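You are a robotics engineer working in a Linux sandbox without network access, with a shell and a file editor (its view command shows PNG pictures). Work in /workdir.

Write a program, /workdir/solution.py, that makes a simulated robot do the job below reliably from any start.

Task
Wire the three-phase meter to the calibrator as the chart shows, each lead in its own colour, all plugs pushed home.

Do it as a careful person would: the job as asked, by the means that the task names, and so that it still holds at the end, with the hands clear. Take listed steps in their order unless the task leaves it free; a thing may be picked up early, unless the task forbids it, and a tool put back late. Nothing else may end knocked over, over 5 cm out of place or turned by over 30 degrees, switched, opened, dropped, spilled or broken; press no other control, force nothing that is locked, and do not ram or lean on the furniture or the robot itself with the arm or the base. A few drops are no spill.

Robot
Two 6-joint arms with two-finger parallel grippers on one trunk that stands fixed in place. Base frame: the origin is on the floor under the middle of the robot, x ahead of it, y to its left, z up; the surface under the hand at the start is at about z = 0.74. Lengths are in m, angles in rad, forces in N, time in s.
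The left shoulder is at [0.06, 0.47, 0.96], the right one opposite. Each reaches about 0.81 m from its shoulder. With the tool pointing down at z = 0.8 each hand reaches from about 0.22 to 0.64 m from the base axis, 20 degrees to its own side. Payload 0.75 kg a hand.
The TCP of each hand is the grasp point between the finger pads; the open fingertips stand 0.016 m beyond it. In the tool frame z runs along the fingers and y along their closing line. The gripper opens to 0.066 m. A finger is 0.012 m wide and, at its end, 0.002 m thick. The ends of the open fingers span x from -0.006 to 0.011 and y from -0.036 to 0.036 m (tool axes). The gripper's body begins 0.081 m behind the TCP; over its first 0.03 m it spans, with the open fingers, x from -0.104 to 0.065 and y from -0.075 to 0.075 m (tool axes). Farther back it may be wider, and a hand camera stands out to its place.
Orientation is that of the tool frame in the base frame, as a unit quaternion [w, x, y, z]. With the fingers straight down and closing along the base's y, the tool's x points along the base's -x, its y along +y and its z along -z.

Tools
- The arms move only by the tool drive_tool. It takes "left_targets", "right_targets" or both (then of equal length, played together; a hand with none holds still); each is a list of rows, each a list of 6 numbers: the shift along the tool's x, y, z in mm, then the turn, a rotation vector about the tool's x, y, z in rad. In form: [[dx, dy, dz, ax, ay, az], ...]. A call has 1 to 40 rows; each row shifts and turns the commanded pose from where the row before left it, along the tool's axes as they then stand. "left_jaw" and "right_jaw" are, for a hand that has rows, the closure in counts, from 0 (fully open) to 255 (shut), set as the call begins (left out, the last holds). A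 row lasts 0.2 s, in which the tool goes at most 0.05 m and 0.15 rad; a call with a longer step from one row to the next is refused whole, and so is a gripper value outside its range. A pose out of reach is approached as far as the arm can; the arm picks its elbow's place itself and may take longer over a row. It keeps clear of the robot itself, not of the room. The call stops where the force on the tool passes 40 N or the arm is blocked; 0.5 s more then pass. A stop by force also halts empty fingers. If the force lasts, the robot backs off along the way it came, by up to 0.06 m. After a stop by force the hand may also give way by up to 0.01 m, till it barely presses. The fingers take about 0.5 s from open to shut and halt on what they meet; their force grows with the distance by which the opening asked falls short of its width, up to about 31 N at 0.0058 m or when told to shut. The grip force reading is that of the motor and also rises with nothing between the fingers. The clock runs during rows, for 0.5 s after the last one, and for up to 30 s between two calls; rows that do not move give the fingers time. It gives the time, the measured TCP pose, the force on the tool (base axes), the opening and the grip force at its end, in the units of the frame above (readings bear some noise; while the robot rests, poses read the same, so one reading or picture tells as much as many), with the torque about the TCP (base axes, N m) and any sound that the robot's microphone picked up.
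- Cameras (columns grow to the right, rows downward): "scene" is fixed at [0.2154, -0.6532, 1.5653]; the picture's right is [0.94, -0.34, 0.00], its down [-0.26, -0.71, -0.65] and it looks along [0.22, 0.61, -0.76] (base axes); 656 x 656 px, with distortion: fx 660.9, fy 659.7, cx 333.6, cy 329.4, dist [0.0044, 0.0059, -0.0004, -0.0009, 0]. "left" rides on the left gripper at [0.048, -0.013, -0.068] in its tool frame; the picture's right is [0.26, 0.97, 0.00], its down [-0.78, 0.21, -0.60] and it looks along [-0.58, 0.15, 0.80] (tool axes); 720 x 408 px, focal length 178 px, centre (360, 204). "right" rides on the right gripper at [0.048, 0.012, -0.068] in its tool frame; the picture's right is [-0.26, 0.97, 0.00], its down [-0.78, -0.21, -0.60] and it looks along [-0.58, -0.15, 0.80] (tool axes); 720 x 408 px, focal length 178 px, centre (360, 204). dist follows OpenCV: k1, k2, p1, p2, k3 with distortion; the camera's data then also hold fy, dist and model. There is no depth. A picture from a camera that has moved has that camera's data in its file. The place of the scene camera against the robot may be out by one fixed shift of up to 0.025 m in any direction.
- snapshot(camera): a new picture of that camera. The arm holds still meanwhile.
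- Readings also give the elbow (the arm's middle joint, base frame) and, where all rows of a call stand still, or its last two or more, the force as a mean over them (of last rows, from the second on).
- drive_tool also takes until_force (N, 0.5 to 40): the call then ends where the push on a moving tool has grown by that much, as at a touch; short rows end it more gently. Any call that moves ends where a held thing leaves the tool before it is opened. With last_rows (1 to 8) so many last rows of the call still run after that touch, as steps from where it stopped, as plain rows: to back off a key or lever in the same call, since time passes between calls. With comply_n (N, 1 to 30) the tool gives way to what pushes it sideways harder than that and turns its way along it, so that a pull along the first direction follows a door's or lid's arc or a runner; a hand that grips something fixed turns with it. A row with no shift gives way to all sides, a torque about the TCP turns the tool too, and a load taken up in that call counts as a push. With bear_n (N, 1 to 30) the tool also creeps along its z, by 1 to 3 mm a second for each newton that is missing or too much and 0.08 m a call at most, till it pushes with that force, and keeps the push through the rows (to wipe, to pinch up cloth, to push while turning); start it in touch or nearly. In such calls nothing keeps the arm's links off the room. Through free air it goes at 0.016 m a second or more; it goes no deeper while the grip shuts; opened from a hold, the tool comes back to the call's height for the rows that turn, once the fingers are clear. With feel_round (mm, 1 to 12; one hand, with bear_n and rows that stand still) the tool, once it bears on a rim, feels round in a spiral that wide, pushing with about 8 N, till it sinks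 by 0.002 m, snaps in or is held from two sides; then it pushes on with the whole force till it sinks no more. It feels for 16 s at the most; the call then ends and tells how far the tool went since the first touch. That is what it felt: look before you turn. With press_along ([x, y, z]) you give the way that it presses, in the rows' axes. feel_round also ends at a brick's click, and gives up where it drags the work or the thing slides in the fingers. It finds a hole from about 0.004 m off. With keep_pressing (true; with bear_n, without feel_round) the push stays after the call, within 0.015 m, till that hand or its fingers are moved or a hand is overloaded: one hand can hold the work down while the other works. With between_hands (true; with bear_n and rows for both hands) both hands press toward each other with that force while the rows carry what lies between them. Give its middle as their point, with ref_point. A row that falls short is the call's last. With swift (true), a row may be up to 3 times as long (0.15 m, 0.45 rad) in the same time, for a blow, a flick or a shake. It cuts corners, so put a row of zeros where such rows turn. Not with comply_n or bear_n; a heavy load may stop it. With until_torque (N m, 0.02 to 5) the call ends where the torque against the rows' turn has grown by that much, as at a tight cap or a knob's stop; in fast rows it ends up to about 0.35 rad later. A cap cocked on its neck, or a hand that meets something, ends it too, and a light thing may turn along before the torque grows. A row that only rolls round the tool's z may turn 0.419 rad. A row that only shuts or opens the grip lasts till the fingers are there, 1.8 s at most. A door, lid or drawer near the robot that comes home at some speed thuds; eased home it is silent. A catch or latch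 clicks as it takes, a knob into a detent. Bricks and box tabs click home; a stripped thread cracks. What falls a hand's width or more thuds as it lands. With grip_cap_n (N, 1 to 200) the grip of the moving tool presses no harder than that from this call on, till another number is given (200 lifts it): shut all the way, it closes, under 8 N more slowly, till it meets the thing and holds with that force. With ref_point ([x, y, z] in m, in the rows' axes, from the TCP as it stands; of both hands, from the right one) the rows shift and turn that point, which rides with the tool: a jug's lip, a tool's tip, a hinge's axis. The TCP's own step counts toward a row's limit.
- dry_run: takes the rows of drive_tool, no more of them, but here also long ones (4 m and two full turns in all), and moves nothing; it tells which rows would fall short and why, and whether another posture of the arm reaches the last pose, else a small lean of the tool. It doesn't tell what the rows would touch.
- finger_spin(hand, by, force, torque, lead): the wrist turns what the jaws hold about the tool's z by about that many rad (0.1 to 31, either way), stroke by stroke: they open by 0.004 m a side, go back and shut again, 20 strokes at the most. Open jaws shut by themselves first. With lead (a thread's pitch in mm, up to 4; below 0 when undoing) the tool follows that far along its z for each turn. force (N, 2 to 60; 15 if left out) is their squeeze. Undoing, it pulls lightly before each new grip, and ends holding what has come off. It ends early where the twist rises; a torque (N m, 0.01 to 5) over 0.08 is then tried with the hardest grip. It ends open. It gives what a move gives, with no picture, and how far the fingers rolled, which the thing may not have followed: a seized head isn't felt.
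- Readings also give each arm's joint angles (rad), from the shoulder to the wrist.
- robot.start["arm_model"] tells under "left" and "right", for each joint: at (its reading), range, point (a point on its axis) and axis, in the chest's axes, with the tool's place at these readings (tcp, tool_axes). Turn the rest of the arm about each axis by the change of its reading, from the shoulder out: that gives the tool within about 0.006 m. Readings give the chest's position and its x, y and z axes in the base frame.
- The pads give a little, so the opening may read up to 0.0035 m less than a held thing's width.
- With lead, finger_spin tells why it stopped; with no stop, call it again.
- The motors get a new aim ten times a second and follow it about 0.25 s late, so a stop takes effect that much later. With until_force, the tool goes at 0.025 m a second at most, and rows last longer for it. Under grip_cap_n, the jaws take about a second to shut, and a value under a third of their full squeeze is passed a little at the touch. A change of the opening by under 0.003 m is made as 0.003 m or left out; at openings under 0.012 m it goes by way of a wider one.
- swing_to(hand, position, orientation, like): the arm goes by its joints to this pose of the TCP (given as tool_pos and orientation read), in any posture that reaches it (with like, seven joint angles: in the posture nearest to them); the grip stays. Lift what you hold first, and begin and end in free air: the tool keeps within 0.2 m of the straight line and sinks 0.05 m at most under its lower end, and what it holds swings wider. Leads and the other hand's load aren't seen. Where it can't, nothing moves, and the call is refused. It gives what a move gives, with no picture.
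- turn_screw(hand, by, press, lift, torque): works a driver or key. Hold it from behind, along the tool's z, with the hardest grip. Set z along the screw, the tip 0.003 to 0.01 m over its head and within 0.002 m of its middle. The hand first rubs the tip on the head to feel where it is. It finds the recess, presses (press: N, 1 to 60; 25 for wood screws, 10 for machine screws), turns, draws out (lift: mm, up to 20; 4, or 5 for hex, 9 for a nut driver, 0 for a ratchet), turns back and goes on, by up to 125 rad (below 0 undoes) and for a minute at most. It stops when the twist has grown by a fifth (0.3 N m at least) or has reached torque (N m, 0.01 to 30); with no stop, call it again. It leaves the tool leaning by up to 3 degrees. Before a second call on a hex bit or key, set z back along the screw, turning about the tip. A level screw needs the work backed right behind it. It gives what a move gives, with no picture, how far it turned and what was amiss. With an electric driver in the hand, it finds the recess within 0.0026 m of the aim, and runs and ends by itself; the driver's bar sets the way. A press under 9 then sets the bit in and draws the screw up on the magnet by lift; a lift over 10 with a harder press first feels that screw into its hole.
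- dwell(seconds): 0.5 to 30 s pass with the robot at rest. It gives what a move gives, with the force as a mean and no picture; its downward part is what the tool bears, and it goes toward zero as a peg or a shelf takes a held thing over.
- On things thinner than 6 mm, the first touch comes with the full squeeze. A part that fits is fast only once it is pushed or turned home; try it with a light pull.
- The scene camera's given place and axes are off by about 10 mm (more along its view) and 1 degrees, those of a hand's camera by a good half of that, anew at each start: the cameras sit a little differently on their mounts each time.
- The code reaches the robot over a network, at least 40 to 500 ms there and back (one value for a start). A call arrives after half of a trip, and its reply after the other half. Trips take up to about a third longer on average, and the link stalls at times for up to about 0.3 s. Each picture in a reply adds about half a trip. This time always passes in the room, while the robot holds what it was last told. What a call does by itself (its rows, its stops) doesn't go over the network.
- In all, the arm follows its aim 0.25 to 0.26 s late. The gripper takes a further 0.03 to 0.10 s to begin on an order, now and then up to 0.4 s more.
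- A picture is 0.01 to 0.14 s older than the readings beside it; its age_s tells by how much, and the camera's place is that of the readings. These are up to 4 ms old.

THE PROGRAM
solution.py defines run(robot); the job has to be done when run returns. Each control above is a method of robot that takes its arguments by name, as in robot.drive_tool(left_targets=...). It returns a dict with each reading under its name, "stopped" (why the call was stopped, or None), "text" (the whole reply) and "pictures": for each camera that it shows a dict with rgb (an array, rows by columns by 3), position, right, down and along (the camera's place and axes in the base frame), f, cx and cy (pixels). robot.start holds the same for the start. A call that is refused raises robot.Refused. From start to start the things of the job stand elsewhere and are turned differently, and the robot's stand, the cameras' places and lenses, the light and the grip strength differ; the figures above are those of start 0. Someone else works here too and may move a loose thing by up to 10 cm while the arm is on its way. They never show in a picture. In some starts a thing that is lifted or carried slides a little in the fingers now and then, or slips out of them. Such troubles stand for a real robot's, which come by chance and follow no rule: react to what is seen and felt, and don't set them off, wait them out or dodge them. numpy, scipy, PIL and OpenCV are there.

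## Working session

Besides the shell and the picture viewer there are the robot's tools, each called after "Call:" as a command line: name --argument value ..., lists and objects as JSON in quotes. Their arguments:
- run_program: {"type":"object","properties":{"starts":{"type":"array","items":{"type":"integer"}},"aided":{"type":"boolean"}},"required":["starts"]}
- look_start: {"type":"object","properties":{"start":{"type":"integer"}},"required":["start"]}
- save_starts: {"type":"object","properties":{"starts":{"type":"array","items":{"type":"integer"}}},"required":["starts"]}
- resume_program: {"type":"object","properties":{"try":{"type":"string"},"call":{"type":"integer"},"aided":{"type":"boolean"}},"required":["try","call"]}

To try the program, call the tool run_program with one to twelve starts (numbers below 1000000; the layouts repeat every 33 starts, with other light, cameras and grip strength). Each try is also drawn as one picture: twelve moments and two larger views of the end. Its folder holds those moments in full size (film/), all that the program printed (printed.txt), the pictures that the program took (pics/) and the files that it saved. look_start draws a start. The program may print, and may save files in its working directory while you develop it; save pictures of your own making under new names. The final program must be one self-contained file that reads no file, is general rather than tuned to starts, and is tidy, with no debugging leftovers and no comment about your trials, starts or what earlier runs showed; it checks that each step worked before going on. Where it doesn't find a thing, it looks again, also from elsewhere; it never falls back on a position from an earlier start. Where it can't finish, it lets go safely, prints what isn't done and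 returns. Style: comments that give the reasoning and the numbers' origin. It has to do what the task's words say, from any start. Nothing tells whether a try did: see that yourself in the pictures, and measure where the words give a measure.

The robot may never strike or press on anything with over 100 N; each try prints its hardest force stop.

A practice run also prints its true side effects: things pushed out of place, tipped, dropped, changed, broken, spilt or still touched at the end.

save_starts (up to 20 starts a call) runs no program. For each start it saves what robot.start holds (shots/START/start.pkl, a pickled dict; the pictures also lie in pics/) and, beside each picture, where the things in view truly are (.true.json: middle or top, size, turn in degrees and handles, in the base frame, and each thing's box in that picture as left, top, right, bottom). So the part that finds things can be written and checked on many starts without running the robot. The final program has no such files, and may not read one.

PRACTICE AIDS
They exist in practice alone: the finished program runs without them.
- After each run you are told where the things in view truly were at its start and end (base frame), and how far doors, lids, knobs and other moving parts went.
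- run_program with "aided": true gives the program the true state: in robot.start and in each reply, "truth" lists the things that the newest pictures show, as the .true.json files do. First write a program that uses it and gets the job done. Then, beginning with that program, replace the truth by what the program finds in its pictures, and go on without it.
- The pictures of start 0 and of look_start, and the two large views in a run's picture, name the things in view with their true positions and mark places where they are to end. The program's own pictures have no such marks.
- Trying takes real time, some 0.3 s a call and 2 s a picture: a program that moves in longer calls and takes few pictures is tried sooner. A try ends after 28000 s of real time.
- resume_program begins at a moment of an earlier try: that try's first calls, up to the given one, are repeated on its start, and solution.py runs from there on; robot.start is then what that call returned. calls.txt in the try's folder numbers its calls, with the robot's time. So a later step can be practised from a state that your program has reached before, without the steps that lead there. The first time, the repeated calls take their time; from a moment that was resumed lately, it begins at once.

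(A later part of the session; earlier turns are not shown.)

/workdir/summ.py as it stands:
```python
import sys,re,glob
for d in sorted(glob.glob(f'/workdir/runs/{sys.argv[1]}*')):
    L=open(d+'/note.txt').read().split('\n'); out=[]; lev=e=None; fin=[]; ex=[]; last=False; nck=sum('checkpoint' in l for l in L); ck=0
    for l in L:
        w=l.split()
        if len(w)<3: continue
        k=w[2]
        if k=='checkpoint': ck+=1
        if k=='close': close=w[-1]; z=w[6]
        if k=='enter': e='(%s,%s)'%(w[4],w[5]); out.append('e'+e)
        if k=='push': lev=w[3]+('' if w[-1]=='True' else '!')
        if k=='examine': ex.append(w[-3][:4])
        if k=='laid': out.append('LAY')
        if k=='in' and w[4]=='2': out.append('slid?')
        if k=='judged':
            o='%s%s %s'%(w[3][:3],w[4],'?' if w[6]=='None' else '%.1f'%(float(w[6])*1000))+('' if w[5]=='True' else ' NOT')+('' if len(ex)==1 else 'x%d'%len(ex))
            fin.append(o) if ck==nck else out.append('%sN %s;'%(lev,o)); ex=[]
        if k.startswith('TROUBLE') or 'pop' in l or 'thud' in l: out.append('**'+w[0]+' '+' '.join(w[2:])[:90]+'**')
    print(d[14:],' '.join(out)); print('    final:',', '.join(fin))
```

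Call:
run_program --starts '[10,14,15,34,38,73,108,215,331,467,1005,2022]' --aided false

```text
start 10: the program ran to its end; ended at 1308 s after 606 calls; force stops 0; side effects: none; picture: runs/029_start10/film.png
truly, at the start (base frame, m): red lead middle [0.434, 0.191, 0.751]; red plug middle [0.559, 0.205, 0.754], turned -90.0 degrees; red plug middle [0.559, 0.177, 0.754], turned -90.0 degrees; yellow lead middle [0.434, -0.375, 0.751]; yellow plug middle [0.559, -0.361, 0.754], turned -90.0 degrees; yellow plug middle [0.559, -0.389, 0.754], turned -90.0 degrees; blue lead middle [0.434, 0.247, 0.751]; blue plug middle [0.559, 0.261, 0.754], turned -90.0 degrees; blue plug middle [0.559, 0.233, 0.754], turned -90.0 degrees; black lead middle [0.434, -0.487, 0.751]; black plug middle [0.559, -0.473, 0.754], turned -90.0 degrees; black plug middle [0.559, -0.501, 0.754], turned -90.0 degrees; green lead middle [0.434, 0.135, 0.751]; green plug middle [0.559, 0.149, 0.754], turned -90.0 degrees; green plug middle [0.559, 0.121, 0.754], turned -90.0 degrees; white lead middle [0.434, -0.431, 0.751]
truly, at the end (base frame, m): red lead middle [0.409, -0.059, 0.767]; red plug middle [0.516, 0.065, 0.784], turned -90.0 degrees; red plug middle [0.516, -0.176, 0.784], turned -91.0 degrees; yellow lead middle [0.417, -0.101, 0.766]; yellow plug middle [0.516, 0.033, 0.784], turned -89.0 degrees; yellow plug middle [0.515, -0.24, 0.784], turned -91.0 degrees; blue lead middle [0.415, -0.137, 0.77]; blue plug middle [0.516, 0.001, 0.784], turned -90.0 degrees; blue plug middle [0.515, -0.272, 0.784], turned -91.0 degrees; black lead middle [0.401, -0.086, 0.771]; black plug middle [0.516, -0.144, 0.784], turned -90.0 degrees; black plug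 middle [0.516, -0.031, 0.784], turned -90.0 degrees; green lead middle [0.409, -0.188, 0.767]; green plug middle [0.516, -0.063, 0.784], turned -90.0 degrees; green plug middle [0.515, -0.304, 0.784], turned -91.0 degrees; white lead middle [0.394, -0.146, 0.767]
the left arm was stopped: stopped in row 10 (left hand): the held thing left the tool; the commanded pose is now the measured one
all twelve plugs are home

start 14: the program ran to its end; ended at 1140 s after 579 calls; force stops 0; side effects: none; picture: runs/029_start14/film.png
truly, at the start (base frame, m): red lead middle [0.434, 0.241, 0.751]; red plug middle [0.559, 0.255, 0.754], turned -90.0 degrees; red plug middle [0.559, 0.227, 0.754], turned -90.0 degrees; yellow lead middle [0.434, -0.325, 0.751]; yellow plug middle [0.559, -0.311, 0.754], turned -90.0 degrees; yellow plug middle [0.559, -0.339, 0.754], turned -90.0 degrees; blue lead middle [0.434, 0.297, 0.751]; blue plug middle [0.559, 0.311, 0.754], turned -90.0 degrees; blue plug middle [0.559, 0.283, 0.754], turned -90.0 degrees; black lead middle [0.434, -0.437, 0.751]; black plug middle [0.559, -0.423, 0.754], turned -90.0 degrees; black plug middle [0.559, -0.451, 0.754], turned -90.0 degrees; green lead middle [0.434, 0.185, 0.751]; green plug middle [0.559, 0.199, 0.754], turned -90.0 degrees; green plug middle [0.559, 0.171, 0.754], turned -90.0 degrees; white lead middle [0.434, -0.381, 0.751]
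truly, at the end (base frame, m): red lead middle [0.408, -0.008, 0.767]; red plug middle [0.515, 0.115, 0.784], turned -90.0 degrees; red plug middle [0.515, -0.126, 0.784], turned -90.0 degrees; yellow lead middle [0.416, -0.052, 0.767]; yellow plug middle [0.515, 0.083, 0.784], turned -89.0 degrees; yellow plug middle [0.515, -0.19, 0.784], turned -91.0 degrees; blue lead middle [0.415, -0.088, 0.77]; blue plug middle [0.515, 0.051, 0.784], turned -89.0 degrees; blue plug middle [0.515, -0.222, 0.784], turned -91.0 degrees; black lead middle [0.4, -0.037, 0.771]; black plug middle [0.515, -0.094, 0.784], turned -90.0 degrees; black plug middle [0.515, 0.019, 0.784], turned -90.0 degrees; green lead middle [0.408, -0.14, 0.767]; green plug middle [0.515, -0.013, 0.784], turned -90.0 degrees; green plug middle [0.514, -0.254, 0.784], turned -90.0 degrees; white lead middle [0.393, -0.095, 0.767]
all twelve plugs are home

start 15: the program ran to its end; ended at 1325 s after 773 calls; force stops 0; side effects: none; picture: runs/029_start15/film.png
truly, at the start (base frame, m): red lead middle [0.434, 0.191, 0.751]; red plug middle [0.559, 0.205, 0.754], turned -90.0 degrees; red plug middle [0.559, 0.177, 0.754], turned -90.0 degrees; yellow lead middle [0.434, -0.375, 0.751]; yellow plug middle [0.559, -0.361, 0.754], turned -90.0 degrees; yellow plug middle [0.559, -0.389, 0.754], turned -90.0 degrees; blue lead middle [0.434, 0.247, 0.751]; blue plug middle [0.559, 0.261, 0.754], turned -90.0 degrees; blue plug middle [0.559, 0.233, 0.754], turned -90.0 degrees; black lead middle [0.434, -0.487, 0.751]; black plug middle [0.559, -0.473, 0.754], turned -90.0 degrees; black plug middle [0.559, -0.501, 0.754], turned -90.0 degrees; green lead middle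 [0.434, 0.135, 0.751]; green plug middle [0.559, 0.149, 0.754], turned -90.0 degrees; green plug middle [0.559, 0.121, 0.754], turned -90.0 degrees; white lead middle [0.434, -0.431, 0.751]
truly, at the end (base frame, m): red lead middle [0.41, -0.06, 0.766]; red plug middle [0.516, 0.065, 0.784], turned -90.0 degrees; red plug middle [0.516, -0.175, 0.784], turned -90.0 degrees; yellow lead middle [0.416, -0.102, 0.766]; yellow plug middle [0.516, 0.033, 0.784], turned -89.0 degrees; yellow plug middle [0.515, -0.239, 0.784], turned -91.0 degrees; blue lead middle [0.415, -0.136, 0.77]; blue plug middle [0.516, 0.001, 0.784], turned -90.0 degrees; blue plug middle [0.515, -0.271, 0.784], turned -91.0 degrees; black lead middle [0.401, -0.087, 0.772]; black plug middle [0.516, -0.143, 0.784], turned -90.0 degrees; black plug middle [0.516, -0.031, 0.784], turned -90.0 degrees; green lead middle [0.409, -0.186, 0.767]; green plug middle [0.516, -0.063, 0.784], turned -90.0 degrees; green plug middle [0.515, -0.303, 0.784], turned -91.0 degrees; white lead middle [0.396, -0.139, 0.769]
the white plug's pin doesn't find its socket
the white plug's pin doesn't find its socket
the black plug's pin doesn't find its socket
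all twelve plugs are home

start 34: the program ran to its end; ended at 1090 s after 613 calls; force stops 0; side effects: none; picture: runs/029_start34/film.png
truly, at the start (base frame, m): red lead middle [0.434, 0.291, 0.751]; red plug middle [0.559, 0.305, 0.754], turned -90.0 degrees; red plug middle [0.559, 0.277, 0.754], turned -90.0 degrees; yellow lead middle [0.434, -0.275, 0.751]; yellow plug middle [0.559, -0.261, 0.754], turned -90.0 degrees; yellow plug middle [0.559, -0.289, 0.754], turned -90.0 degrees; blue lead middle [0.434, 0.347, 0.751]; blue plug middle [0.559, 0.361, 0.754], turned -90.0 degrees; blue plug middle [0.559, 0.333, 0.754], turned -90.0 degrees; black lead middle [0.434, -0.387, 0.751]; black plug middle [0.559, -0.373, 0.754], turned -90.0 degrees; black plug middle [0.559, -0.401, 0.754], turned -90.0 degrees; green lead middle [0.434, 0.235, 0.751]; green plug middle [0.559, 0.249, 0.754], turned -90.0 degrees; green plug middle [0.559, 0.221, 0.754], turned -90.0 degrees; white lead middle [0.434, -0.331, 0.751]
truly, at the end (base frame, m): red lead middle [0.408, 0.041, 0.767]; red plug middle [0.514, 0.164, 0.784], turned -90.0 degrees; red plug middle [0.514, -0.076, 0.784], turned -90.0 degrees; yellow lead middle [0.415, -0.003, 0.766]; yellow plug middle [0.514, 0.132, 0.784], turned -89.0 degrees; yellow plug middle [0.514, -0.14, 0.784], turned -90.0 degrees; blue lead middle [0.414, -0.037, 0.77]; blue plug middle [0.514, 0.1, 0.784], turned -89.0 degrees; blue plug middle [0.514, -0.172, 0.784], turned -91.0 degrees; black lead middle [0.4, 0.009, 0.772]; black plug middle [0.514, -0.044, 0.784], turned -90.0 degrees; black plug middle [0.514, 0.069, 0.784], turned -90.0 degrees; green lead middle [0.408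, -0.086, 0.767]; green plug middle [0.514, 0.037, 0.784], turned -90.0 degrees; green plug middle [0.514, -0.204, 0.784], turned -90.0 degrees; white lead middle [0.393, -0.041, 0.766]
the red plug sits too badly in the fingers
all twelve plugs are home

start 38: the program ran to its end; ended at 1064 s after 579 calls; force stops 0; side effects: none; picture: runs/029_start38/film.png
truly, at the start (base frame, m): red lead middle [0.434, 0.341, 0.751]; red plug middle [0.559, 0.355, 0.754], turned -90.0 degrees; red plug middle [0.559, 0.327, 0.754], turned -90.0 degrees; yellow lead middle [0.434, -0.225, 0.751]; yellow plug middle [0.559, -0.211, 0.754], turned -90.0 degrees; yellow plug middle [0.559, -0.239, 0.754], turned -90.0 degrees; blue lead middle [0.434, 0.397, 0.751]; blue plug middle [0.559, 0.411, 0.754], turned -90.0 degrees; blue plug middle [0.559, 0.383, 0.754], turned -90.0 degrees; black lead middle [0.434, -0.337, 0.751]; black plug middle [0.559, -0.323, 0.754], turned -90.0 degrees; black plug middle [0.559, -0.351, 0.754], turned -90.0 degrees; green lead middle [0.434, 0.285, 0.751]; green plug middle [0.559, 0.299, 0.754], turned -90.0 degrees; green plug middle [0.559, 0.271, 0.754], turned -90.0 degrees; white lead middle [0.434, -0.281, 0.751]
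truly, at the end (base frame, m): red lead middle [0.408, 0.091, 0.767]; red plug middle [0.514, 0.215, 0.784], turned -90.0 degrees; red plug middle [0.515, -0.026, 0.784], turned -91.0 degrees; yellow lead middle [0.416, 0.048, 0.767]; yellow plug middle [0.515, 0.183, 0.784], turned -90.0 degrees; yellow plug middle [0.515, -0.09, 0.784], turned -91.0 degrees; blue lead middle [0.415, 0.013, 0.771]; blue plug middle [0.515, 0.151, 0.784], turned -89.0 degrees; blue plug middle [0.515, -0.122, 0.784], turned -90.0 degrees; black lead middle [0.403, 0.051, 0.77]; black plug middle [0.515, 0.006, 0.784], turned -90.0 degrees; black plug middle [0.515, 0.119, 0.784], turned -90.0 degrees; green lead middle [0.408, -0.036, 0.767]; green plug middle [0.515, 0.087, 0.784], turned -90.0 degrees; green plug middle [0.515, -0.154, 0.784], turned -90.0 degrees; white lead middle [0.394, 0.01, 0.767]
all twelve plugs are home

start 73: the program ran to its end; ended at 1115 s after 582 calls; force stops 0; side effects: none; picture: runs/029_start73/film.png
truly, at the start (base frame, m): red lead middle [0.434, 0.241, 0.751]; red plug middle [0.559, 0.255, 0.754], turned -90.0 degrees; red plug middle [0.559, 0.227, 0.754], turned -90.0 degrees; yellow lead middle [0.434, -0.325, 0.751]; yellow plug middle [0.559, -0.311, 0.754], turned -90.0 degrees; yellow plug middle [0.559, -0.339, 0.754], turned -90.0 degrees; blue lead middle [0.434, 0.297, 0.751]; blue plug middle [0.559, 0.311, 0.754], turned -90.0 degrees; blue plug middle [0.559, 0.283, 0.754], turned -90.0 degrees; black lead middle [0.434, -0.437, 0.751]; black plug middle [0.559, -0.423, 0.754], turned -90.0 degrees; black plug middle [0.559, -0.451, 0.754], turned -90.0 degrees; green lead middle [0.434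, 0.185, 0.751]; green plug middle [0.559, 0.199, 0.754], turned -90.0 degrees; green plug middle [0.559, 0.171, 0.754], turned -90.0 degrees; white lead middle [0.434, -0.381, 0.751]
truly, at the end (base frame, m): red lead middle [0.409, -0.008, 0.767]; red plug middle [0.515, 0.115, 0.784], turned -90.0 degrees; red plug middle [0.515, -0.126, 0.784], turned -90.0 degrees; yellow lead middle [0.416, -0.052, 0.766]; yellow plug middle [0.515, 0.082, 0.784], turned -89.0 degrees; yellow plug middle [0.515, -0.19, 0.784], turned -91.0 degrees; blue lead middle [0.415, -0.088, 0.77]; blue plug middle [0.515, 0.05, 0.784], turned -89.0 degrees; blue plug middle [0.515, -0.222, 0.784], turned -91.0 degrees; black lead middle [0.4, -0.037, 0.771]; black plug middle [0.515, -0.094, 0.784], turned -90.0 degrees; black plug middle [0.515, 0.019, 0.784], turned -90.0 degrees; green lead middle [0.409, -0.139, 0.767]; green plug middle [0.515, -0.014, 0.784], turned -90.0 degrees; green plug middle [0.515, -0.254, 0.784], turned -90.0 degrees; white lead middle [0.393, -0.096, 0.766]
all twelve plugs are home

start 108: the program ran to its end; ended at 1257 s after 634 calls; force stops 0; side effects: none; picture: runs/029_start108/film.png
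truly, at the start (base frame, m): red lead middle [0.433, 0.341, 0.751]; red plug middle [0.559, 0.355, 0.754], turned -90.0 degrees; red plug middle [0.559, 0.327, 0.754], turned -90.0 degrees; yellow lead middle [0.434, -0.225, 0.751]; yellow plug middle [0.56, -0.211, 0.754], turned -90.0 degrees; yellow plug middle [0.56, -0.239, 0.754], turned -90.0 degrees; blue lead middle [0.433, 0.397, 0.751]; blue plug middle [0.559, 0.411, 0.754], turned -90.0 degrees; blue plug middle [0.559, 0.383, 0.754], turned -90.0 degrees; black lead middle [0.434, -0.337, 0.751]; black plug middle [0.56, -0.323, 0.754], turned -90.0 degrees; black plug middle [0.56, -0.351, 0.754], turned -90.0 degrees; green lead middle [0.433, 0.285, 0.751]; green plug middle [0.559, 0.299, 0.754], turned -90.0 degrees; green plug middle [0.559, 0.271, 0.754], turned -90.0 degrees; white lead middle [0.434, -0.281, 0.751]
truly, at the end (base frame, m): red lead middle [0.409, 0.091, 0.767]; red plug middle [0.516, 0.215, 0.784], turned -90.0 degrees; red plug middle [0.516, -0.025, 0.784], turned -91.0 degrees; yellow lead middle [0.416, 0.048, 0.767]; yellow plug middle [0.516, 0.183, 0.784], turned -90.0 degrees; yellow plug middle [0.515, -0.089, 0.784], turned -91.0 degrees; blue lead middle [0.415, 0.014, 0.771]; blue plug middle [0.516, 0.151, 0.784], turned -89.0 degrees; blue plug middle [0.515, -0.121, 0.784], turned -91.0 degrees; black lead middle [0.404, 0.053, 0.771]; black plug middle [0.516, 0.007, 0.784], turned -90.0 degrees; black plug middle [0.516, 0.119, 0.784], turned -90.0 degrees; green lead middle [0.409, -0.035, 0.767]; green plug middle [0.516, 0.087, 0.784], turned -90.0 degrees; green plug middle [0.515, -0.153, 0.784], turned -91.0 degrees; white lead middle [0.395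, 0.011, 0.767]
all twelve plugs are home

start 215: the program ran to its end; ended at 1031 s after 563 calls; force stops 0; side effects: none; picture: runs/029_start215/film.png
truly, at the start (base frame, m): red lead middle [0.434, 0.191, 0.751]; red plug middle [0.559, 0.205, 0.754], turned -90.0 degrees; red plug middle [0.559, 0.177, 0.754], turned -90.0 degrees; yellow lead middle [0.434, -0.375, 0.751]; yellow plug middle [0.559, -0.361, 0.754], turned -90.0 degrees; yellow plug middle [0.559, -0.389, 0.754], turned -90.0 degrees; blue lead middle [0.434, 0.247, 0.751]; blue plug middle [0.559, 0.261, 0.754], turned -90.0 degrees; blue plug middle [0.559, 0.233, 0.754], turned -90.0 degrees; black lead middle [0.434, -0.487, 0.751]; black plug middle [0.559, -0.473, 0.754], turned -90.0 degrees; black plug middle [0.559, -0.501, 0.754], turned -90.0 degrees; green lead middle [0.434, 0.135, 0.751]; green plug middle [0.559, 0.149, 0.754], turned -90.0 degrees; green plug middle [0.559, 0.121, 0.754], turned -90.0 degrees; white lead middle [0.434, -0.431, 0.751]
truly, at the end (base frame, m): red lead middle [0.409, -0.059, 0.767]; red plug middle [0.515, 0.065, 0.784], turned -90.0 degrees; red plug middle [0.515, -0.176, 0.784], turned -90.0 degrees; yellow lead middle [0.416, -0.101, 0.766]; yellow plug middle [0.515, 0.033, 0.784], turned -89.0 degrees; yellow plug middle [0.515, -0.24, 0.784], turned -91.0 degrees; blue lead middle [0.415, -0.137, 0.771]; blue plug middle [0.515, 0.001, 0.784], turned -90.0 degrees; blue plug middle [0.515, -0.272, 0.784], turned -91.0 degrees; black lead middle [0.4, -0.087, 0.772]; black plug middle [0.515, -0.144, 0.784], turned -90.0 degrees; black plug middle [0.515, -0.031, 0.784], turned -90.0 degrees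; green lead middle [0.408, -0.187, 0.767]; green plug middle [0.515, -0.063, 0.784], turned -90.0 degrees; green plug middle [0.515, -0.304, 0.784], turned -90.0 degrees; white lead middle [0.393, -0.146, 0.767]
all twelve plugs are home

start 331: the program ran to its end; ended at 1104 s after 579 calls; force stops 0; side effects: none; picture: runs/029_start331/film.png
truly, at the start (base frame, m): red lead middle [0.434, 0.291, 0.751]; red plug middle [0.559, 0.305, 0.754], turned -90.0 degrees; red plug middle [0.559, 0.277, 0.754], turned -90.0 degrees; yellow lead middle [0.434, -0.275, 0.751]; yellow plug middle [0.559, -0.261, 0.754], turned -90.0 degrees; yellow plug middle [0.559, -0.289, 0.754], turned -90.0 degrees; blue lead middle [0.434, 0.347, 0.751]; blue plug middle [0.559, 0.361, 0.754], turned -90.0 degrees; blue plug middle [0.559, 0.333, 0.754], turned -90.0 degrees; black lead middle [0.434, -0.387, 0.751]; black plug middle [0.559, -0.373, 0.754], turned -90.0 degrees; black plug middle [0.559, -0.401, 0.754], turned -90.0 degrees; green lead middle [0.434, 0.235, 0.751]; green plug middle [0.559, 0.249, 0.754], turned -90.0 degrees; green plug middle [0.559, 0.221, 0.754], turned -90.0 degrees; white lead middle [0.434, -0.331, 0.751]
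truly, at the end (base frame, m): red lead middle [0.408, 0.041, 0.767]; red plug middle [0.515, 0.164, 0.784], turned -90.0 degrees; red plug middle [0.515, -0.076, 0.784], turned -91.0 degrees; yellow lead middle [0.416, -0.002, 0.766]; yellow plug middle [0.515, 0.132, 0.784], turned -89.0 degrees; yellow plug middle [0.515, -0.14, 0.784], turned -91.0 degrees; blue lead middle [0.414, -0.033, 0.771]; blue plug middle [0.515, 0.1, 0.784], turned -90.0 degrees; blue plug middle [0.514, -0.172, 0.784], turned -85.0 degrees; black lead middle [0.4, 0.005, 0.771]; black plug middle [0.515, -0.044, 0.784], turned -90.0 degrees; black plug middle [0.515, 0.068, 0.784], turned -90.0 degrees; green lead middle [0.408, -0.087, 0.766]; green plug middle [0.515, 0.036, 0.784], turned -90.0 degrees; green plug middle [0.514, -0.204, 0.784], turned -91.0 degrees; white lead middle [0.393, -0.041, 0.769]
all twelve plugs are home

start 467: the program ran to its end; ended at 1313 s after 613 calls; force stops 0; side effects: none; picture: runs/029_start467/film.png
truly, at the start (base frame, m): red lead middle [0.433, 0.341, 0.751]; red plug middle [0.559, 0.355, 0.754], turned -90.0 degrees; red plug middle [0.559, 0.327, 0.754], turned -90.0 degrees; yellow lead middle [0.434, -0.225, 0.751]; yellow plug middle [0.56, -0.211, 0.754], turned -90.0 degrees; yellow plug middle [0.56, -0.239, 0.754], turned -90.0 degrees; blue lead middle [0.433, 0.397, 0.751]; blue plug middle [0.559, 0.411, 0.754], turned -90.0 degrees; blue plug middle [0.559, 0.383, 0.754], turned -90.0 degrees; black lead middle [0.434, -0.337, 0.751]; black plug middle [0.56, -0.323, 0.754], turned -90.0 degrees; black plug middle [0.56, -0.351, 0.754], turned -90.0 degrees; green lead middle [0.433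, 0.285, 0.751]; green plug middle [0.559, 0.299, 0.754], turned -90.0 degrees; green plug middle [0.559, 0.271, 0.754], turned -90.0 degrees; white lead middle [0.434, -0.281, 0.751]
truly, at the end (base frame, m): red lead middle [0.409, 0.091, 0.767]; red plug middle [0.515, 0.215, 0.784], turned -90.0 degrees; red plug middle [0.515, -0.025, 0.784], turned -91.0 degrees; yellow lead middle [0.416, 0.048, 0.766]; yellow plug middle [0.515, 0.183, 0.784], turned -90.0 degrees; yellow plug middle [0.515, -0.089, 0.784], turned -91.0 degrees; blue lead middle [0.415, 0.014, 0.771]; blue plug middle [0.515, 0.151, 0.784], turned -89.0 degrees; blue plug middle [0.515, -0.121, 0.784], turned -90.0 degrees; black lead middle [0.403, 0.052, 0.77]; black plug middle [0.516, 0.007, 0.784], turned -90.0 degrees; black plug middle [0.515, 0.119, 0.784], turned -90.0 degrees; green lead middle [0.409, -0.035, 0.766]; green plug middle [0.515, 0.087, 0.784], turned -90.0 degrees; green plug middle [0.515, -0.153, 0.784], turned -90.0 degrees; white lead middle [0.395, 0.011, 0.767]
the left arm was stopped: stopped in row 6 (left hand): the held thing left the tool; the commanded pose is now the measured one
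all twelve plugs are home

start 1005: the program ran to its end; ended at 1098 s after 559 calls; force stops 0; side effects: none; picture: runs/029_start1005/film.png
truly, at the start (base frame, m): red lead middle [0.434, 0.191, 0.751]; red plug middle [0.559, 0.205, 0.754], turned -90.0 degrees; red plug middle [0.559, 0.177, 0.754], turned -90.0 degrees; yellow lead middle [0.434, -0.375, 0.751]; yellow plug middle [0.559, -0.361, 0.754], turned -90.0 degrees; yellow plug middle [0.559, -0.389, 0.754], turned -90.0 degrees; blue lead middle [0.434, 0.247, 0.751]; blue plug middle [0.559, 0.261, 0.754], turned -90.0 degrees; blue plug middle [0.559, 0.233, 0.754], turned -90.0 degrees; black lead middle [0.434, -0.487, 0.751]; black plug middle [0.559, -0.473, 0.754], turned -90.0 degrees; black plug middle [0.559, -0.501, 0.754], turned -90.0 degrees; green lead middle [0.434, 0.135, 0.751]; green plug middle [0.559, 0.149, 0.754], turned -90.0 degrees; green plug middle [0.559, 0.121, 0.754], turned -90.0 degrees; white lead middle [0.434, -0.431, 0.751]
truly, at the end (base frame, m): red lead middle [0.409, -0.058, 0.767]; red plug middle [0.515, 0.065, 0.784], turned -90.0 degrees; red plug middle [0.515, -0.175, 0.784], turned -90.0 degrees; yellow lead middle [0.417, -0.1, 0.766]; yellow plug middle [0.515, 0.033, 0.784], turned -89.0 degrees; yellow plug middle [0.515, -0.239, 0.784], turned -91.0 degrees; blue lead middle [0.415, -0.137, 0.77]; blue plug middle [0.515, 0.001, 0.784], turned -90.0 degrees; blue plug middle [0.515, -0.271, 0.784], turned -91.0 degrees; black lead middle [0.401, -0.086, 0.772]; black plug middle [0.515, -0.143, 0.784], turned -90.0 degrees; black plug middle [0.515, -0.03, 0.784], turned -90.0 degrees; green lead middle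 [0.409, -0.187, 0.767]; green plug middle [0.515, -0.063, 0.784], turned -90.0 degrees; green plug middle [0.515, -0.303, 0.784], turned -91.0 degrees; white lead middle [0.394, -0.145, 0.767]
all twelve plugs are home

start 2022: the program ran to its end; ended at 1114 s after 578 calls; force stops 0; side effects: none; picture: runs/029_start2022/film.png
truly, at the start (base frame, m): red lead middle [0.434, 0.341, 0.751]; red plug middle [0.559, 0.355, 0.754], turned -90.0 degrees; red plug middle [0.559, 0.327, 0.754], turned -90.0 degrees; yellow lead middle [0.434, -0.225, 0.751]; yellow plug middle [0.559, -0.211, 0.754], turned -90.0 degrees; yellow plug middle [0.559, -0.239, 0.754], turned -90.0 degrees; blue lead middle [0.434, 0.397, 0.751]; blue plug middle [0.559, 0.411, 0.754], turned -90.0 degrees; blue plug middle [0.559, 0.383, 0.754], turned -90.0 degrees; black lead middle [0.434, -0.337, 0.751]; black plug middle [0.559, -0.323, 0.754], turned -90.0 degrees; black plug middle [0.559, -0.351, 0.754], turned -90.0 degrees; green lead middle [0.434, 0.285, 0.751]; green plug middle [0.559, 0.299, 0.754], turned -90.0 degrees; green plug middle [0.559, 0.271, 0.754], turned -90.0 degrees; white lead middle [0.434, -0.281, 0.751]
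truly, at the end (base frame, m): red lead middle [0.408, 0.091, 0.767]; red plug middle [0.515, 0.215, 0.784], turned -90.0 degrees; red plug middle [0.515, -0.025, 0.784], turned -91.0 degrees; yellow lead middle [0.415, 0.048, 0.767]; yellow plug middle [0.515, 0.183, 0.784], turned -90.0 degrees; yellow plug middle [0.514, -0.089, 0.784], turned -91.0 degrees; blue lead middle [0.414, 0.014, 0.771]; blue plug middle [0.515, 0.151, 0.784], turned -90.0 degrees; blue plug middle [0.514, -0.121, 0.784], turned -91.0 degrees; black lead middle [0.403, 0.052, 0.77]; black plug middle [0.515, 0.007, 0.784], turned -90.0 degrees; black plug middle [0.515, 0.119, 0.784], turned -90.0 degrees; green lead middle [0.408, -0.036, 0.767]; green plug middle [0.515, 0.087, 0.784], turned -90.0 degrees; green plug middle [0.514, -0.153, 0.784], turned -91.0 degrees; white lead middle [0.394, 0.011, 0.767]
all twelve plugs are home
```

```bash
cd /workdir; cp -r src tmp/src_029; cp solution.py tmp/dev_029.py; python summ.py 029 | cut -c1-900; ls runs/029_start10 | grep -v "^shot_\|^state_\|^clutter"
```

```text
029_start10 e(2.6,-3.1) e(1.8,-2.5) 17N yel0 -1.0; e(0.3,0.0) 14N yel1 -0.3; LAY e(-0.9,0.3) 17N gre0 -1.4; e(0.1,-1.8) 14N gre1 0.5; LAY **288 TROUBLE the left arm was stopped: stopped in row 10 (left hand): the held thing left the t** e(-0.6,-3.8) 20N red0 -0.4; e(-0.3,0.9) 11N red1 0.7; LAY e(-0.5,1.4) 20N blu0 -1.2; e(-0.1,-1.8) 11N blu1 0.4; e(0.2,-1.3) 14N whi0 -0.3; slid? e(0.3,-2.3) 17N whi1 -0.2; e(0.2,0.1) 14N bla1 -0.3; e(0.4,-1.5) 14N bla0 -1.8;
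    final: gre1 0.3, blu1 0.6, yel1 -0.1, whi1 -0.5, red1 0.3, bla1 -0.9, whi0 0.3, gre0 -1.1, bla0 -1.6, blu0 -0.5, yel0 1.7, red0 -2.0
029_start1005 e(0.5,0.3) 14N yel0 -1.8; e(0.2,0.2) 11N yel1 1.3; LAY e(-0.5,-0.1) 14N gre0 -1.5; e(-0.4,-1.5) 14N gre1 0.6; LAY e(-0.1,0.1) 14N red0 -0.9; e(0.8,-1.3) 14N red1 1.2; LAY e(0.6,0.6) 17N blu0 -0.1; e(-0.5,-0.9) 11N blu1 1.8; e(0.4,0.5) 14N whi0 -0.4; e(-0.1,-0.7) 14N whi1 -0.1; e(0.7,-0.9) 14N bla1 0.0; e(1.0,-0.6) 14N bla0 -1.5;
    final: gre1 0.1, blu1 1.8, yel1 1.4, whi1 -0.8, red1 0.4x3, bla1 -0.6, whi0 -0.4, gre0 0.2, bla0 -2.3, blu0 0.4, yel0 0.1, red0 -0.1
029_start108 LAY e(0.0,0.5) 14N yel1 0.8; e(-0.3,0.1) 17N yel0 -0.5; LAY e(-0.3,-0.4) 14N gre0 -0.4; e(0.2,-2.5) 11N gre1 0.6; e(0.1,-0.6) 14N red1 1.0; e(0.0,0.2) 17N red0 -0.7; LAY e(-0.0,0.6) 14N blu0 -0.1; e(0.8,-1.3) 14N blu1 0.3; e(0.9,-0.3) 14N whi0 -0.2; e(0.4,0.0) 14N whi1 -0.3; e(-0.4,-0.0) 14N bla1 0.3; LAY e(0.3,-0.1) 14N bla0 -1.0; 14N red0 -1.9; 14N yel0 -0.3; 14N blu0 -0.8; 14N bla0 3.6 NOTx3; 14N gre0 0.2; 14N whi0 -0.3; 14N bla1 -0.4; 14N red1 0.6; 14N whi1 -1.0; 14N yel1 1.2; 14N blu1 1.1; 14N gre1 0.7; 29!N bla0 -2.5x4;
    final: red0 -2.0, yel0 -1.7, blu0 -1.3, bla0 -2.0x3, gre0 -0.9, whi0 -0.9, bla1 -1.3, red1 -0.1, whi1 -1.7, yel1 1.0, blu1 0.6, gre1 0.0
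029_start14 LAY e(0.1,-1.2) 11N yel1 0.5; e(0.4,-1.0) 14N yel0 -0.7; LAY e(-0.2,0.2) 14N gre0 -0.7; e(0.6,-2.0) 14N gre1 -0.2; LAY e(0.0,0.9) 11N red0 0.4; e(0.9,0.1) 11N red1 0.9; LAY e(-0.3,0.0) 11N blu0 0.5; e(0.6,-1.7) 17N blu1 0.8; e(0.6,-0.4) 14N whi0 0.2; e(0.4,-0.4) 11N whi1 0.5; e(1.0,0.2) 11N bla1 1.1; e(0.8,0.0) 14N bla0 -1.3x2;
    final: gre1 0.6, blu1 1.2, yel1 0.8, whi1 -0.3, red1 1.3, bla1 0.1, whi0 -0.0, gre0 -0.2, bla0 -1.3, blu0 -1.1, yel0 0.9, red0 -0.6
029_start15 slid? e(0.8,0.4) 14N yel0 -2.0; slid? e(0.4,-2.1) e(0.7,-0.4) 17N yel1 0.7; LAY e(-2.0,-0.3) e(-1.1,0.3) 14N gre0 -1.5; e(0.1,-0.6) 14N gre1 0.7; LAY e(0.4,0.3) 11N red0 -0.1; e(0.3,0.7) 11N red1 1.5; LAY e(-0.1,2.0) 17N blu0 -0.3; e(0.0,-0.2) 11N blu1 1.6; e(0.8,-2.9) e(1.0,-2.4) e(3.4,-0.2) e(1.5,-4.5) **473 TROUBLE the white plug's pin doesn't find its socket** slid? LAY slid? e(0.9,0.7) e(1.1,-0.0) 14N whi1 1.3; e(1.6,-0.6) slid? e(2.1,-0.5) e(0.9,-0.3) e(2.4,-7.2) **579 TROUBLE the white plug's pin doesn't find its socket** slid? LAY e(0.2,0.2) 11N whi0 -0.0; e(1.1,-0.8) 14N bla1 0.0; e(3.2,-4.4) e(1.4,-3.1) e(4.7,0.0) e(1.2,-3.3) **704 TROUBLE the black plug's pin doesn't find its socket** LAY e(0.2,-0.6) 14N bla0 -1.5;
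    final: gre1 0.7, blu1 0.3, yel1 1.6, whi1 -0.7, red1 1.1, bla1 -0.5, whi0 -0.2, gre0 -0.9, bla0 -1.6, blu0 -0.8, yel0 0.1, red0 -0.5
029_start2022 LAY e(0.9,-0.6) 14N yel1 1.1; e(0.4,-0.2) 14N yel0 -1.0; LAY e(-0.2,-0.7) 17N gre0 -0.4; e(1.2,-2.2) 14N gre1 -0.0; e(-0.3,-1.9) 14N red1 1.1; e(0.3,0.1) 14N red0 -1.1; LAY e(0.3,-0.2) 14N blu0 -0.1; e(1.3,-1.3) 11N blu1 1.0; e(1.0,0.1) 14N whi0 -0.8; e(0.4,0.2) 11N whi1 0.4; e(-0.3,-0.3) 14N bla1 0.3; LAY e(0.3,-0.2) 14N bla0 -2.7x2;
    final: red0 -0.6, yel0 0.0, blu0 0.4, bla0 -1.8, gre0 -0.4, whi0 -0.1, bla1 -0.5, red1 0.5, whi1 -1.1, yel1 2.5x3, blu1 1.7, gre1 1.7
029_start215 e(0.2,1.4) 14N yel0 0.1; e(1.3,-0.2) 11N yel1 0.5; LAY e(-0.5,-0.4) 20N gre0 -1.8; e(1.4,-0.9) 11N gre1 0.6; LAY e(0.9,-0.9) 11N red0 -0.2; e(0.4,0.6) 17N red1 1.2; LAY e(-0.0,-0.4) 14N blu0 -0.5; e(1.1,-0.9) 17N blu1 1.3; e(-0.2,-1.1) 11N whi0 1.2; e(-0.2,-1.3) 14N whi1 -0.0; e(0.1,-0.1) 11N bla1 1.1; e(0.2,0.3) 14N bla0 3.4x3;
    final: gre1 0.6, blu1 1.4, yel1 -0.0, whi1 0.6, red1 1.8, bla1 1.1, whi0 0.1, gre0 -0.5, bla0 -0.8, blu0 -0.4, yel0 1.1, red0 -0.8
029_start331 LAY e(0.2,0.6) 11N yel1 0.4; e(-0.5,-0.4) 14N yel0 -0.9; LAY e(-0.2,-1.2) 14N gre0 -0.6; e(0.5,-2.1) 14N gre1 -0.7; e(-1.1,-0.8) 14N red1 1.1; e(-0.8,-0.2) 11N red0 0.1; LAY e(-0.4,-0.9) 17N blu0 -0.4; e(0.7,-0.2) 14N blu1 0.6; slid? e(-0.3,-0.3) 14N whi0 -0.1; e(-0.6,-0.5) 11N whi1 0.3; e(-0.3,1.0) 14N bla1 -0.4; LAY e(-0.5,-0.6) 14N bla0 -0.9;
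    final: red0 -1.8, yel0 -0.3, blu0 -0.7, bla0 0.1, gre0 -0.9, whi0 -0.6, bla1 0.7, red1 1.7, whi1 0.3, yel1 1.6, blu1 1.2, gre1 0.8
029_start34 LAY e(0.0,-0.4) 11N yel1 0.9; e(-0.3,0.8) 11N yel0 -1.2; LAY e(-0.9,-0.1) 14N gre0 -0.9; e(0.5,-1.5) 17N gre1 -0.1; **261 TROUBLE the red plug sits too badly in the fingers** LAY e(-0.3,-0.0) 14N red0 -0.5; e(0.1,-0.1) 14N red1 1.3; LAY e(-0.2,-0.2) 11N blu0 0.1; e(0.6,0.0) 8N blu1 1.4; e(-0.2,0.5) 11N whi0 0.7; e(-0.0,0.6) 8N whi1 0.8; e(-0.0,-1.5) 11N bla1 0.8; LAY e(-0.3,0.4) 8N bla0 -1.0;
    final: red0 -0.4, yel0 -0.2, blu0 -0.2, bla0 -1.3, gre0 -0.4, whi0 -0.1, bla1 0.3, red1 1.6x3, whi1 1.1, yel1 2.5x3, blu1 2.0x3, gre1 1.4
029_start38 LAY e(1.2,-0.9) 11N yel1 -0.1; e(-0.3,-0.1) 14N yel0 -1.4; LAY e(-0.5,-0.1) 14N gre0 -0.6; e(0.1,-1.7) 14N gre1 -0.1; e(-0.1,-0.6) 17N red1 1.2; e(-0.6,0.4) 14N red0 -0.0; LAY e(0.1,-1.0) 17N blu0 0.0; e(0.3,-3.1) 14N blu1 0.8; e(-0.2,-0.0) 14N whi0 0.7; slid? e(0.2,-0.4) 11N whi1 0.7; e(0.3,-1.3) 14N bla1 0.9; LAY e(0.1,0.3) 14N bla0 1.6;
    final: red0 -0.2, yel0 -0.2, blu0 -0.5, bla0 0.7, gre0 0.0, whi0 -0.1, bla1 0.7, red1 1.7, whi1 0.2, yel1 1.1, blu1 1.8, gre1 1.2
029_start467 slid? LAY e(0.2,0.4) 11N yel1 1.8; **137 TROUBLE the left arm was stopped: stopped in row 6 (left hand): the held thing left the to** e(-0.2,0.1) 14N yel0 -0.9; LAY e(-0.8,0.8) 17N gre0 -0.9; e(-0.1,-2.8) 14N gre1 0.8; e(-0.1,-1.2) 17N red1 1.0; e(0.2,0.3) 14N red0 -0.9; LAY e(0.3,-1.3) 17N blu0 -0.4; e(0.4,-2.5) 14N blu1 1.7; e(0.3,-0.3) 14N whi0 -0.1; e(0.8,0.1) 11N whi1 0.7; e(0.3,-0.3) 14N bla1 1.3; LAY e(-0.1,-0.0) 14N bla0 -0.0;
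    final: red0 -1.3, yel0 -0.7, blu0 -0.3, bla0 -0.7, gre0 0.0, whi0 0.3, bla1 0.8, red1 2.1x3, whi1 0.5, yel1 3.1x3, blu1 1.9, gre1 2.0x3
029_start73 LAY e(-0.7,-2.4) 17N yel0 -0.6; e(0.2,0.7) 11N yel1 1.1; LAY e(-1.5,-2.1) 23N gre0 -0.7; e(0.0,-0.7) 11N gre1 0.9; LAY e(-0.3,-0.1) 11N red0 0.7; e(-0.1,-0.5) 11N red1 1.2; LAY e(-0.2,0.7) 8N blu0 1.0; e(0.3,-2.5) 17N blu1 1.5; e(0.7,-1.1) 14N whi0 0.3; e(0.4,-0.9) 14N whi1 0.1; e(0.5,-0.3) 11N bla1 0.2; e(0.6,-1.5) 17N bla0 -1.0;
    final: gre1 0.9, blu1 1.2, yel1 1.6, whi1 -0.4, red1 1.3, bla1 0.0, whi0 0.2, gre0 -0.4, bla0 -1.2, blu0 -0.5, yel0 0.8, red0 -0.4
calls.txt
film
film.png
note.txt
pics
printed.txt
solution.py
start.pkl
```

```bash
cd /workdir && awk '$1>=435 && $1<=520' runs/029_start15/note.txt | grep -v "locate\|track\|cost" | cut -c1-190
```

```text
435 770s shut 0.0118 <2.5 0.0 13.1 | -0.0 -162.0 -0.0>
438 778s in hand white <-0.5 0.6 -0.0 | -0.2 -0.0 -0.7> 0.6024 0.0118
443 784s glide <-20.0 -0.6 0.2 | -0.0 0.3 0.4> [-3.4 -2.7 -0.1] tilt/roll [-18.02   0.24]
444 786s enter <-15.0 0.8 -2.9 | -0.6 0.8 0.2> [-10.94  -4.61   2.3 ]
447 790s in hand white <-0.1 0.0 -0.0 | -0.3 -0.0 -0.2> 0.6747 0.0118
452 796s glide <-20.3 -1.3 -0.0 | 0.0 0.3 -0.1> [-3.5 -3.   0.7] tilt/roll [-18.     0.55]
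453 798s enter <-15.0 1.0 -2.4 | -0.3 0.6 0.4> [-11.87  -5.16   2.08]
456 802s in hand white <-0.2 0.0 -0.0 | -0.3 -0.0 -0.0> 0.6506 0.0118
461 807s glide <-20.5 -0.4 2.4 | -0.1 0.2 -0.1> [-3.4 -2.6  0.1] tilt/roll [-17.99   0.85]
462 810s enter <-18.5 3.4 -0.2 | -0.4 1.2 0.2> [-16.68  -6.55   3.4 ]
465 813s in hand white <0.0 0.0 -0.0 | -0.3 -0.0 -0.1> 0.6867 0.0118
470 819s glide <-20.1 0.1 -2.6 | -0.3 0.1 0.0> [-3.9 -4.2  0.9] tilt/roll [-17.97   1.17]
471 821s enter <-14.7 1.5 -4.5 | -0.1 0.7 0.0> [-14.83  -7.53   5.12]
473 825s TROUBLE the white plug's pin doesn't find its socket
476 830s spot <436.9 -140.0 753.2 | 0.0 0.0 40.0> 7.077 0.0005941
478 834s in hand white <2.0 0.2 0.0 | -0.2 -0.0 -0.4> 0.5 0.0118
478 834s in hand 2 white <18.0 0.0 -2.3 | -0.6 32.4 0.0> 0.6452
480 837s laid white <440.8 -137.9 760.2 | 0.5 -0.9 39.7> [0.3 1.  8.1]
483 842s checkpoint
485 846s see white 0.8955 <479.9 -336.6 752.9 | 1.8 -0.6 -54.5>
489 852s see white 0.9815 <444.6 -148.8 753.1 | -1.7 -0.2 18.2>
491 854s found white <443.5 -148.4 755.6 | -7.4 5.8 16.9> <481.8 -339.4 752.8 | 1.2 -2.0 -54.9>
491 854s step white 1 <481.8 -339.4 752.8 | 1.2 -2.0 -54.9> [0.25, 1.14, 1.09, 0.09] right True
493 859s ring white 1 0.8703
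496 864s close white <481.4 -340.7 755.4 | 2.2 1.9 -53.3> <0.8 -1.0 2.6 | -0.8 3.8 1.5> 0.9615
500 869s down [-0.34  0.01  0.67] [-2.6 -0.6  1.5] tilt/roll [-21.5  12. ]
501 870s shut 0.0118 <1.7 0.0 14.9 | -0.0 -155.2 -0.0>
504 877s in hand white <-0.4 0.4 -0.0 | -0.0 0.0 -0.3> 0.5441 0.0118
504 877s in hand 2 white <18.5 0.2 -5.5 | -0.3 35.0 -0.1> 0.6296
509 883s glide <-20.3 -0.6 -0.0 | -0.0 -0.2 -0.1> [-2.6 -1.7  0.1] tilt/roll [-24.79   0.04]
510 885s enter <-13.9 0.9 0.7 | -0.3 0.3 0.5> [-10.53  -2.8    3.38]
513 889s in hand white <0.1 0.1 -0.0 | -0.1 0.0 -0.1> 0.6232 0.0118
518 895s glide <-19.5 -0.8 0.0 | -0.3 -0.1 0.0> [-2.6 -2.3  0.8] tilt/roll [-24.81   0.11]
519 897s enter <-11.1 1.1 -0.0 | -0.3 0.5 0.2> [-11.53  -3.83   4.56]
520 900s push 8 <-7.8 1.8 -2.7 | -1.2 1.1 -0.1> [-19.99  -3.8   12.89] False
```

```bash
cd /workdir && awk '$1>=278 && $1<=312' runs/029_start10/note.txt | grep -v "track\|cost" | cut -c1-190; echo; awk '$1>=128 && $1<=160' runs/029_start467/note.txt | grep -v "track\|cost" | cut -c1-190; echo;  awk '$1>=250 && $1<=270' runs/029_start34/note.txt | grep -v "track\|cost" | cut -c1-190
```

```text
278 614s ring red 0 0.9138
281 619s locate 0.7239 <564.1 196.9 750.3 | 0.7 -0.7 19.3> 0.8248 <563.8 197.0 750.6 | 4.6 0.1 19.6>
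281 619s close red <563.8 197.0 750.6 | 4.6 0.1 19.6> <0.8 -0.6 -0.8 | 2.8 -1.3 0.5> 0.9556
285 627s down [ 0.08 -0.73  0.14] [-4.4  2.9  2.2] tilt/roll [-22.   0.]
286 629s shut 0.0119 <1.0 0.0 12.9 | -0.0 -158.5 -0.0>
288 634s TEXT ['stopped in row 10 (left hand): the held thing left the tool; the commanded pose is now the measured one']
288 634s TROUBLE the left arm was stopped: stopped in row 10 (left hand): the held thing left the tool; the commanded pose is now the measured one
292 643s checkpoint
294 647s see red 0.9355 <355.3 -13.7 750.1 | 4.0 -1.3 -73.3>
296 649s locate 0.9497 <356.2 -14.3 749.4 | 1.0 -4.1 -74.2> 0.9099 <356.7 -14.6 748.4 | 20.0 -24.1 -71.9>
298 653s see red 0.9608 <470.7 216.5 750.4 | 3.8 1.0 29.4>
300 656s locate 0.944 <470.0 215.7 752.2 | 3.6 2.6 28.9> 0.9335 <469.7 215.5 753.2 | 53.8 16.7 24.1>
300 656s found red <470.0 215.7 752.2 | 3.6 2.6 28.9> <356.2 -14.3 749.4 | 1.0 -4.1 -74.2>
300 656s step red 0 <470.0 215.7 752.2 | 3.6 2.6 28.9> [0.18, 16.24, 8.17, 0.4] left True
302 661s ring red 0 0.9137
305 667s locate 0.748 <471.1 215.5 751.5 | -2.2 -3.8 29.0> 0.8037 <470.8 215.6 752.1 | 16.3 -0.5 30.1>
305 667s close red <471.1 215.5 751.5 | -2.2 -3.8 29.0> <0.8 -0.8 -0.6 | -7.1 -4.7 0.2> 0.8901
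309 674s down [ 0.42  0.63 -1.05] [-4.2  1.9  4.1] tilt/roll [-22.   0.]
310 676s shut 0.0119 <0.7 0.0 13.9 | -0.0 -161.1 -0.0>

130 286s locate 0.9219 <391.5 25.5 756.3 | -5.4 -1.7 58.8> 0.9423 <391.5 25.4 756.4 | -6.9 -2.8 58.7>
130 286s close yellow <391.5 25.5 756.3 | -5.4 -1.7 58.8> <-0.1 0.1 -0.2 | -0.7 0.4 0.3> 0.9579
134 293s down [-0.92 -0.07  0.45] [ 0.3 -1.4  1.2] tilt/roll [-21.5 -12. ]
135 295s shut 0.0122 <1.5 0.0 14.5 | -0.0 -156.8 -0.0>
137 299s TEXT ['stopped in row 6 (left hand): the held thing left the tool; the commanded pose is now the measured one']
137 299s TROUBLE the left arm was stopped: stopped in row 6 (left hand): the held thing left the tool; the commanded pose is now the measured one
141 308s checkpoint
143 312s see yellow 0.9531 <398.4 37.9 756.1 | -4.8 -1.1 53.2>
145 314s locate 0.963 <398.3 38.0 755.8 | -5.6 -3.7 53.9> 0.9762 <398.2 37.9 756.7 | 52.8 24.2 51.2>
145 314s found yellow <398.3 38.0 755.8 | -5.6 -3.7 53.9>
145 314s step yellow 0 <398.3 38.0 755.8 | -5.6 -3.7 53.9> [0.27] left True
147 319s ring yellow 0 0.8399
150 325s locate 0.9367 <398.3 38.1 755.9 | -5.5 -3.3 54.1> 0.941 <398.3 38.1 755.9 | -7.7 -4.3 54.0>
150 325s close yellow <398.3 38.1 755.9 | -5.5 -3.3 54.1> <0.1 0.1 0.1 | 0.2 0.3 0.2> 0.9474
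154 333s down [-1.05 -0.31  0.05] [-2.6  3.1  1.1] tilt/roll [-21.87  -6.  ]
155 334s shut 0.012 <2.3 0.0 15.7 | -0.0 -158.4 -0.0>
158 341s in hand yellow <1.1 -0.3 -0.0 | 0.4 0.0 -0.1> 0.6667 0.012

250 461s ring red 1 0.9161
254 470s locate 0.942 <553.2 276.1 755.4 | -2.6 1.5 -0.1> 0.8488 <553.2 276.0 755.6 | 67.9 0.4 -0.8>
254 470s close red <553.2 276.1 755.4 | -2.6 1.5 -0.1> <0.0 0.0 -0.7 | -1.1 1.7 0.1> 0.913
259 479s down [ 0.27 -0.72 -0.26] [-2.7  0.7  1.3] tilt/roll [-22.   0.]
260 480s shut 0.0118 <1.8 0.0 12.8 | -0.0 -156.5 -0.0>
261 482s TROUBLE the red plug sits too badly in the fingers
264 490s spot <430.3 -50.0 755.3 | 0.0 0.0 -40.0> 15.94 0
266 494s in hand red <2.1 -0.1 -0.0 | 0.1 -0.0 0.1> 0.7792 0.0118
268 497s laid red <431.7 -50.0 757.1 | -0.1 -0.2 -39.9> [ 0.3 -0.3  0.9]
```

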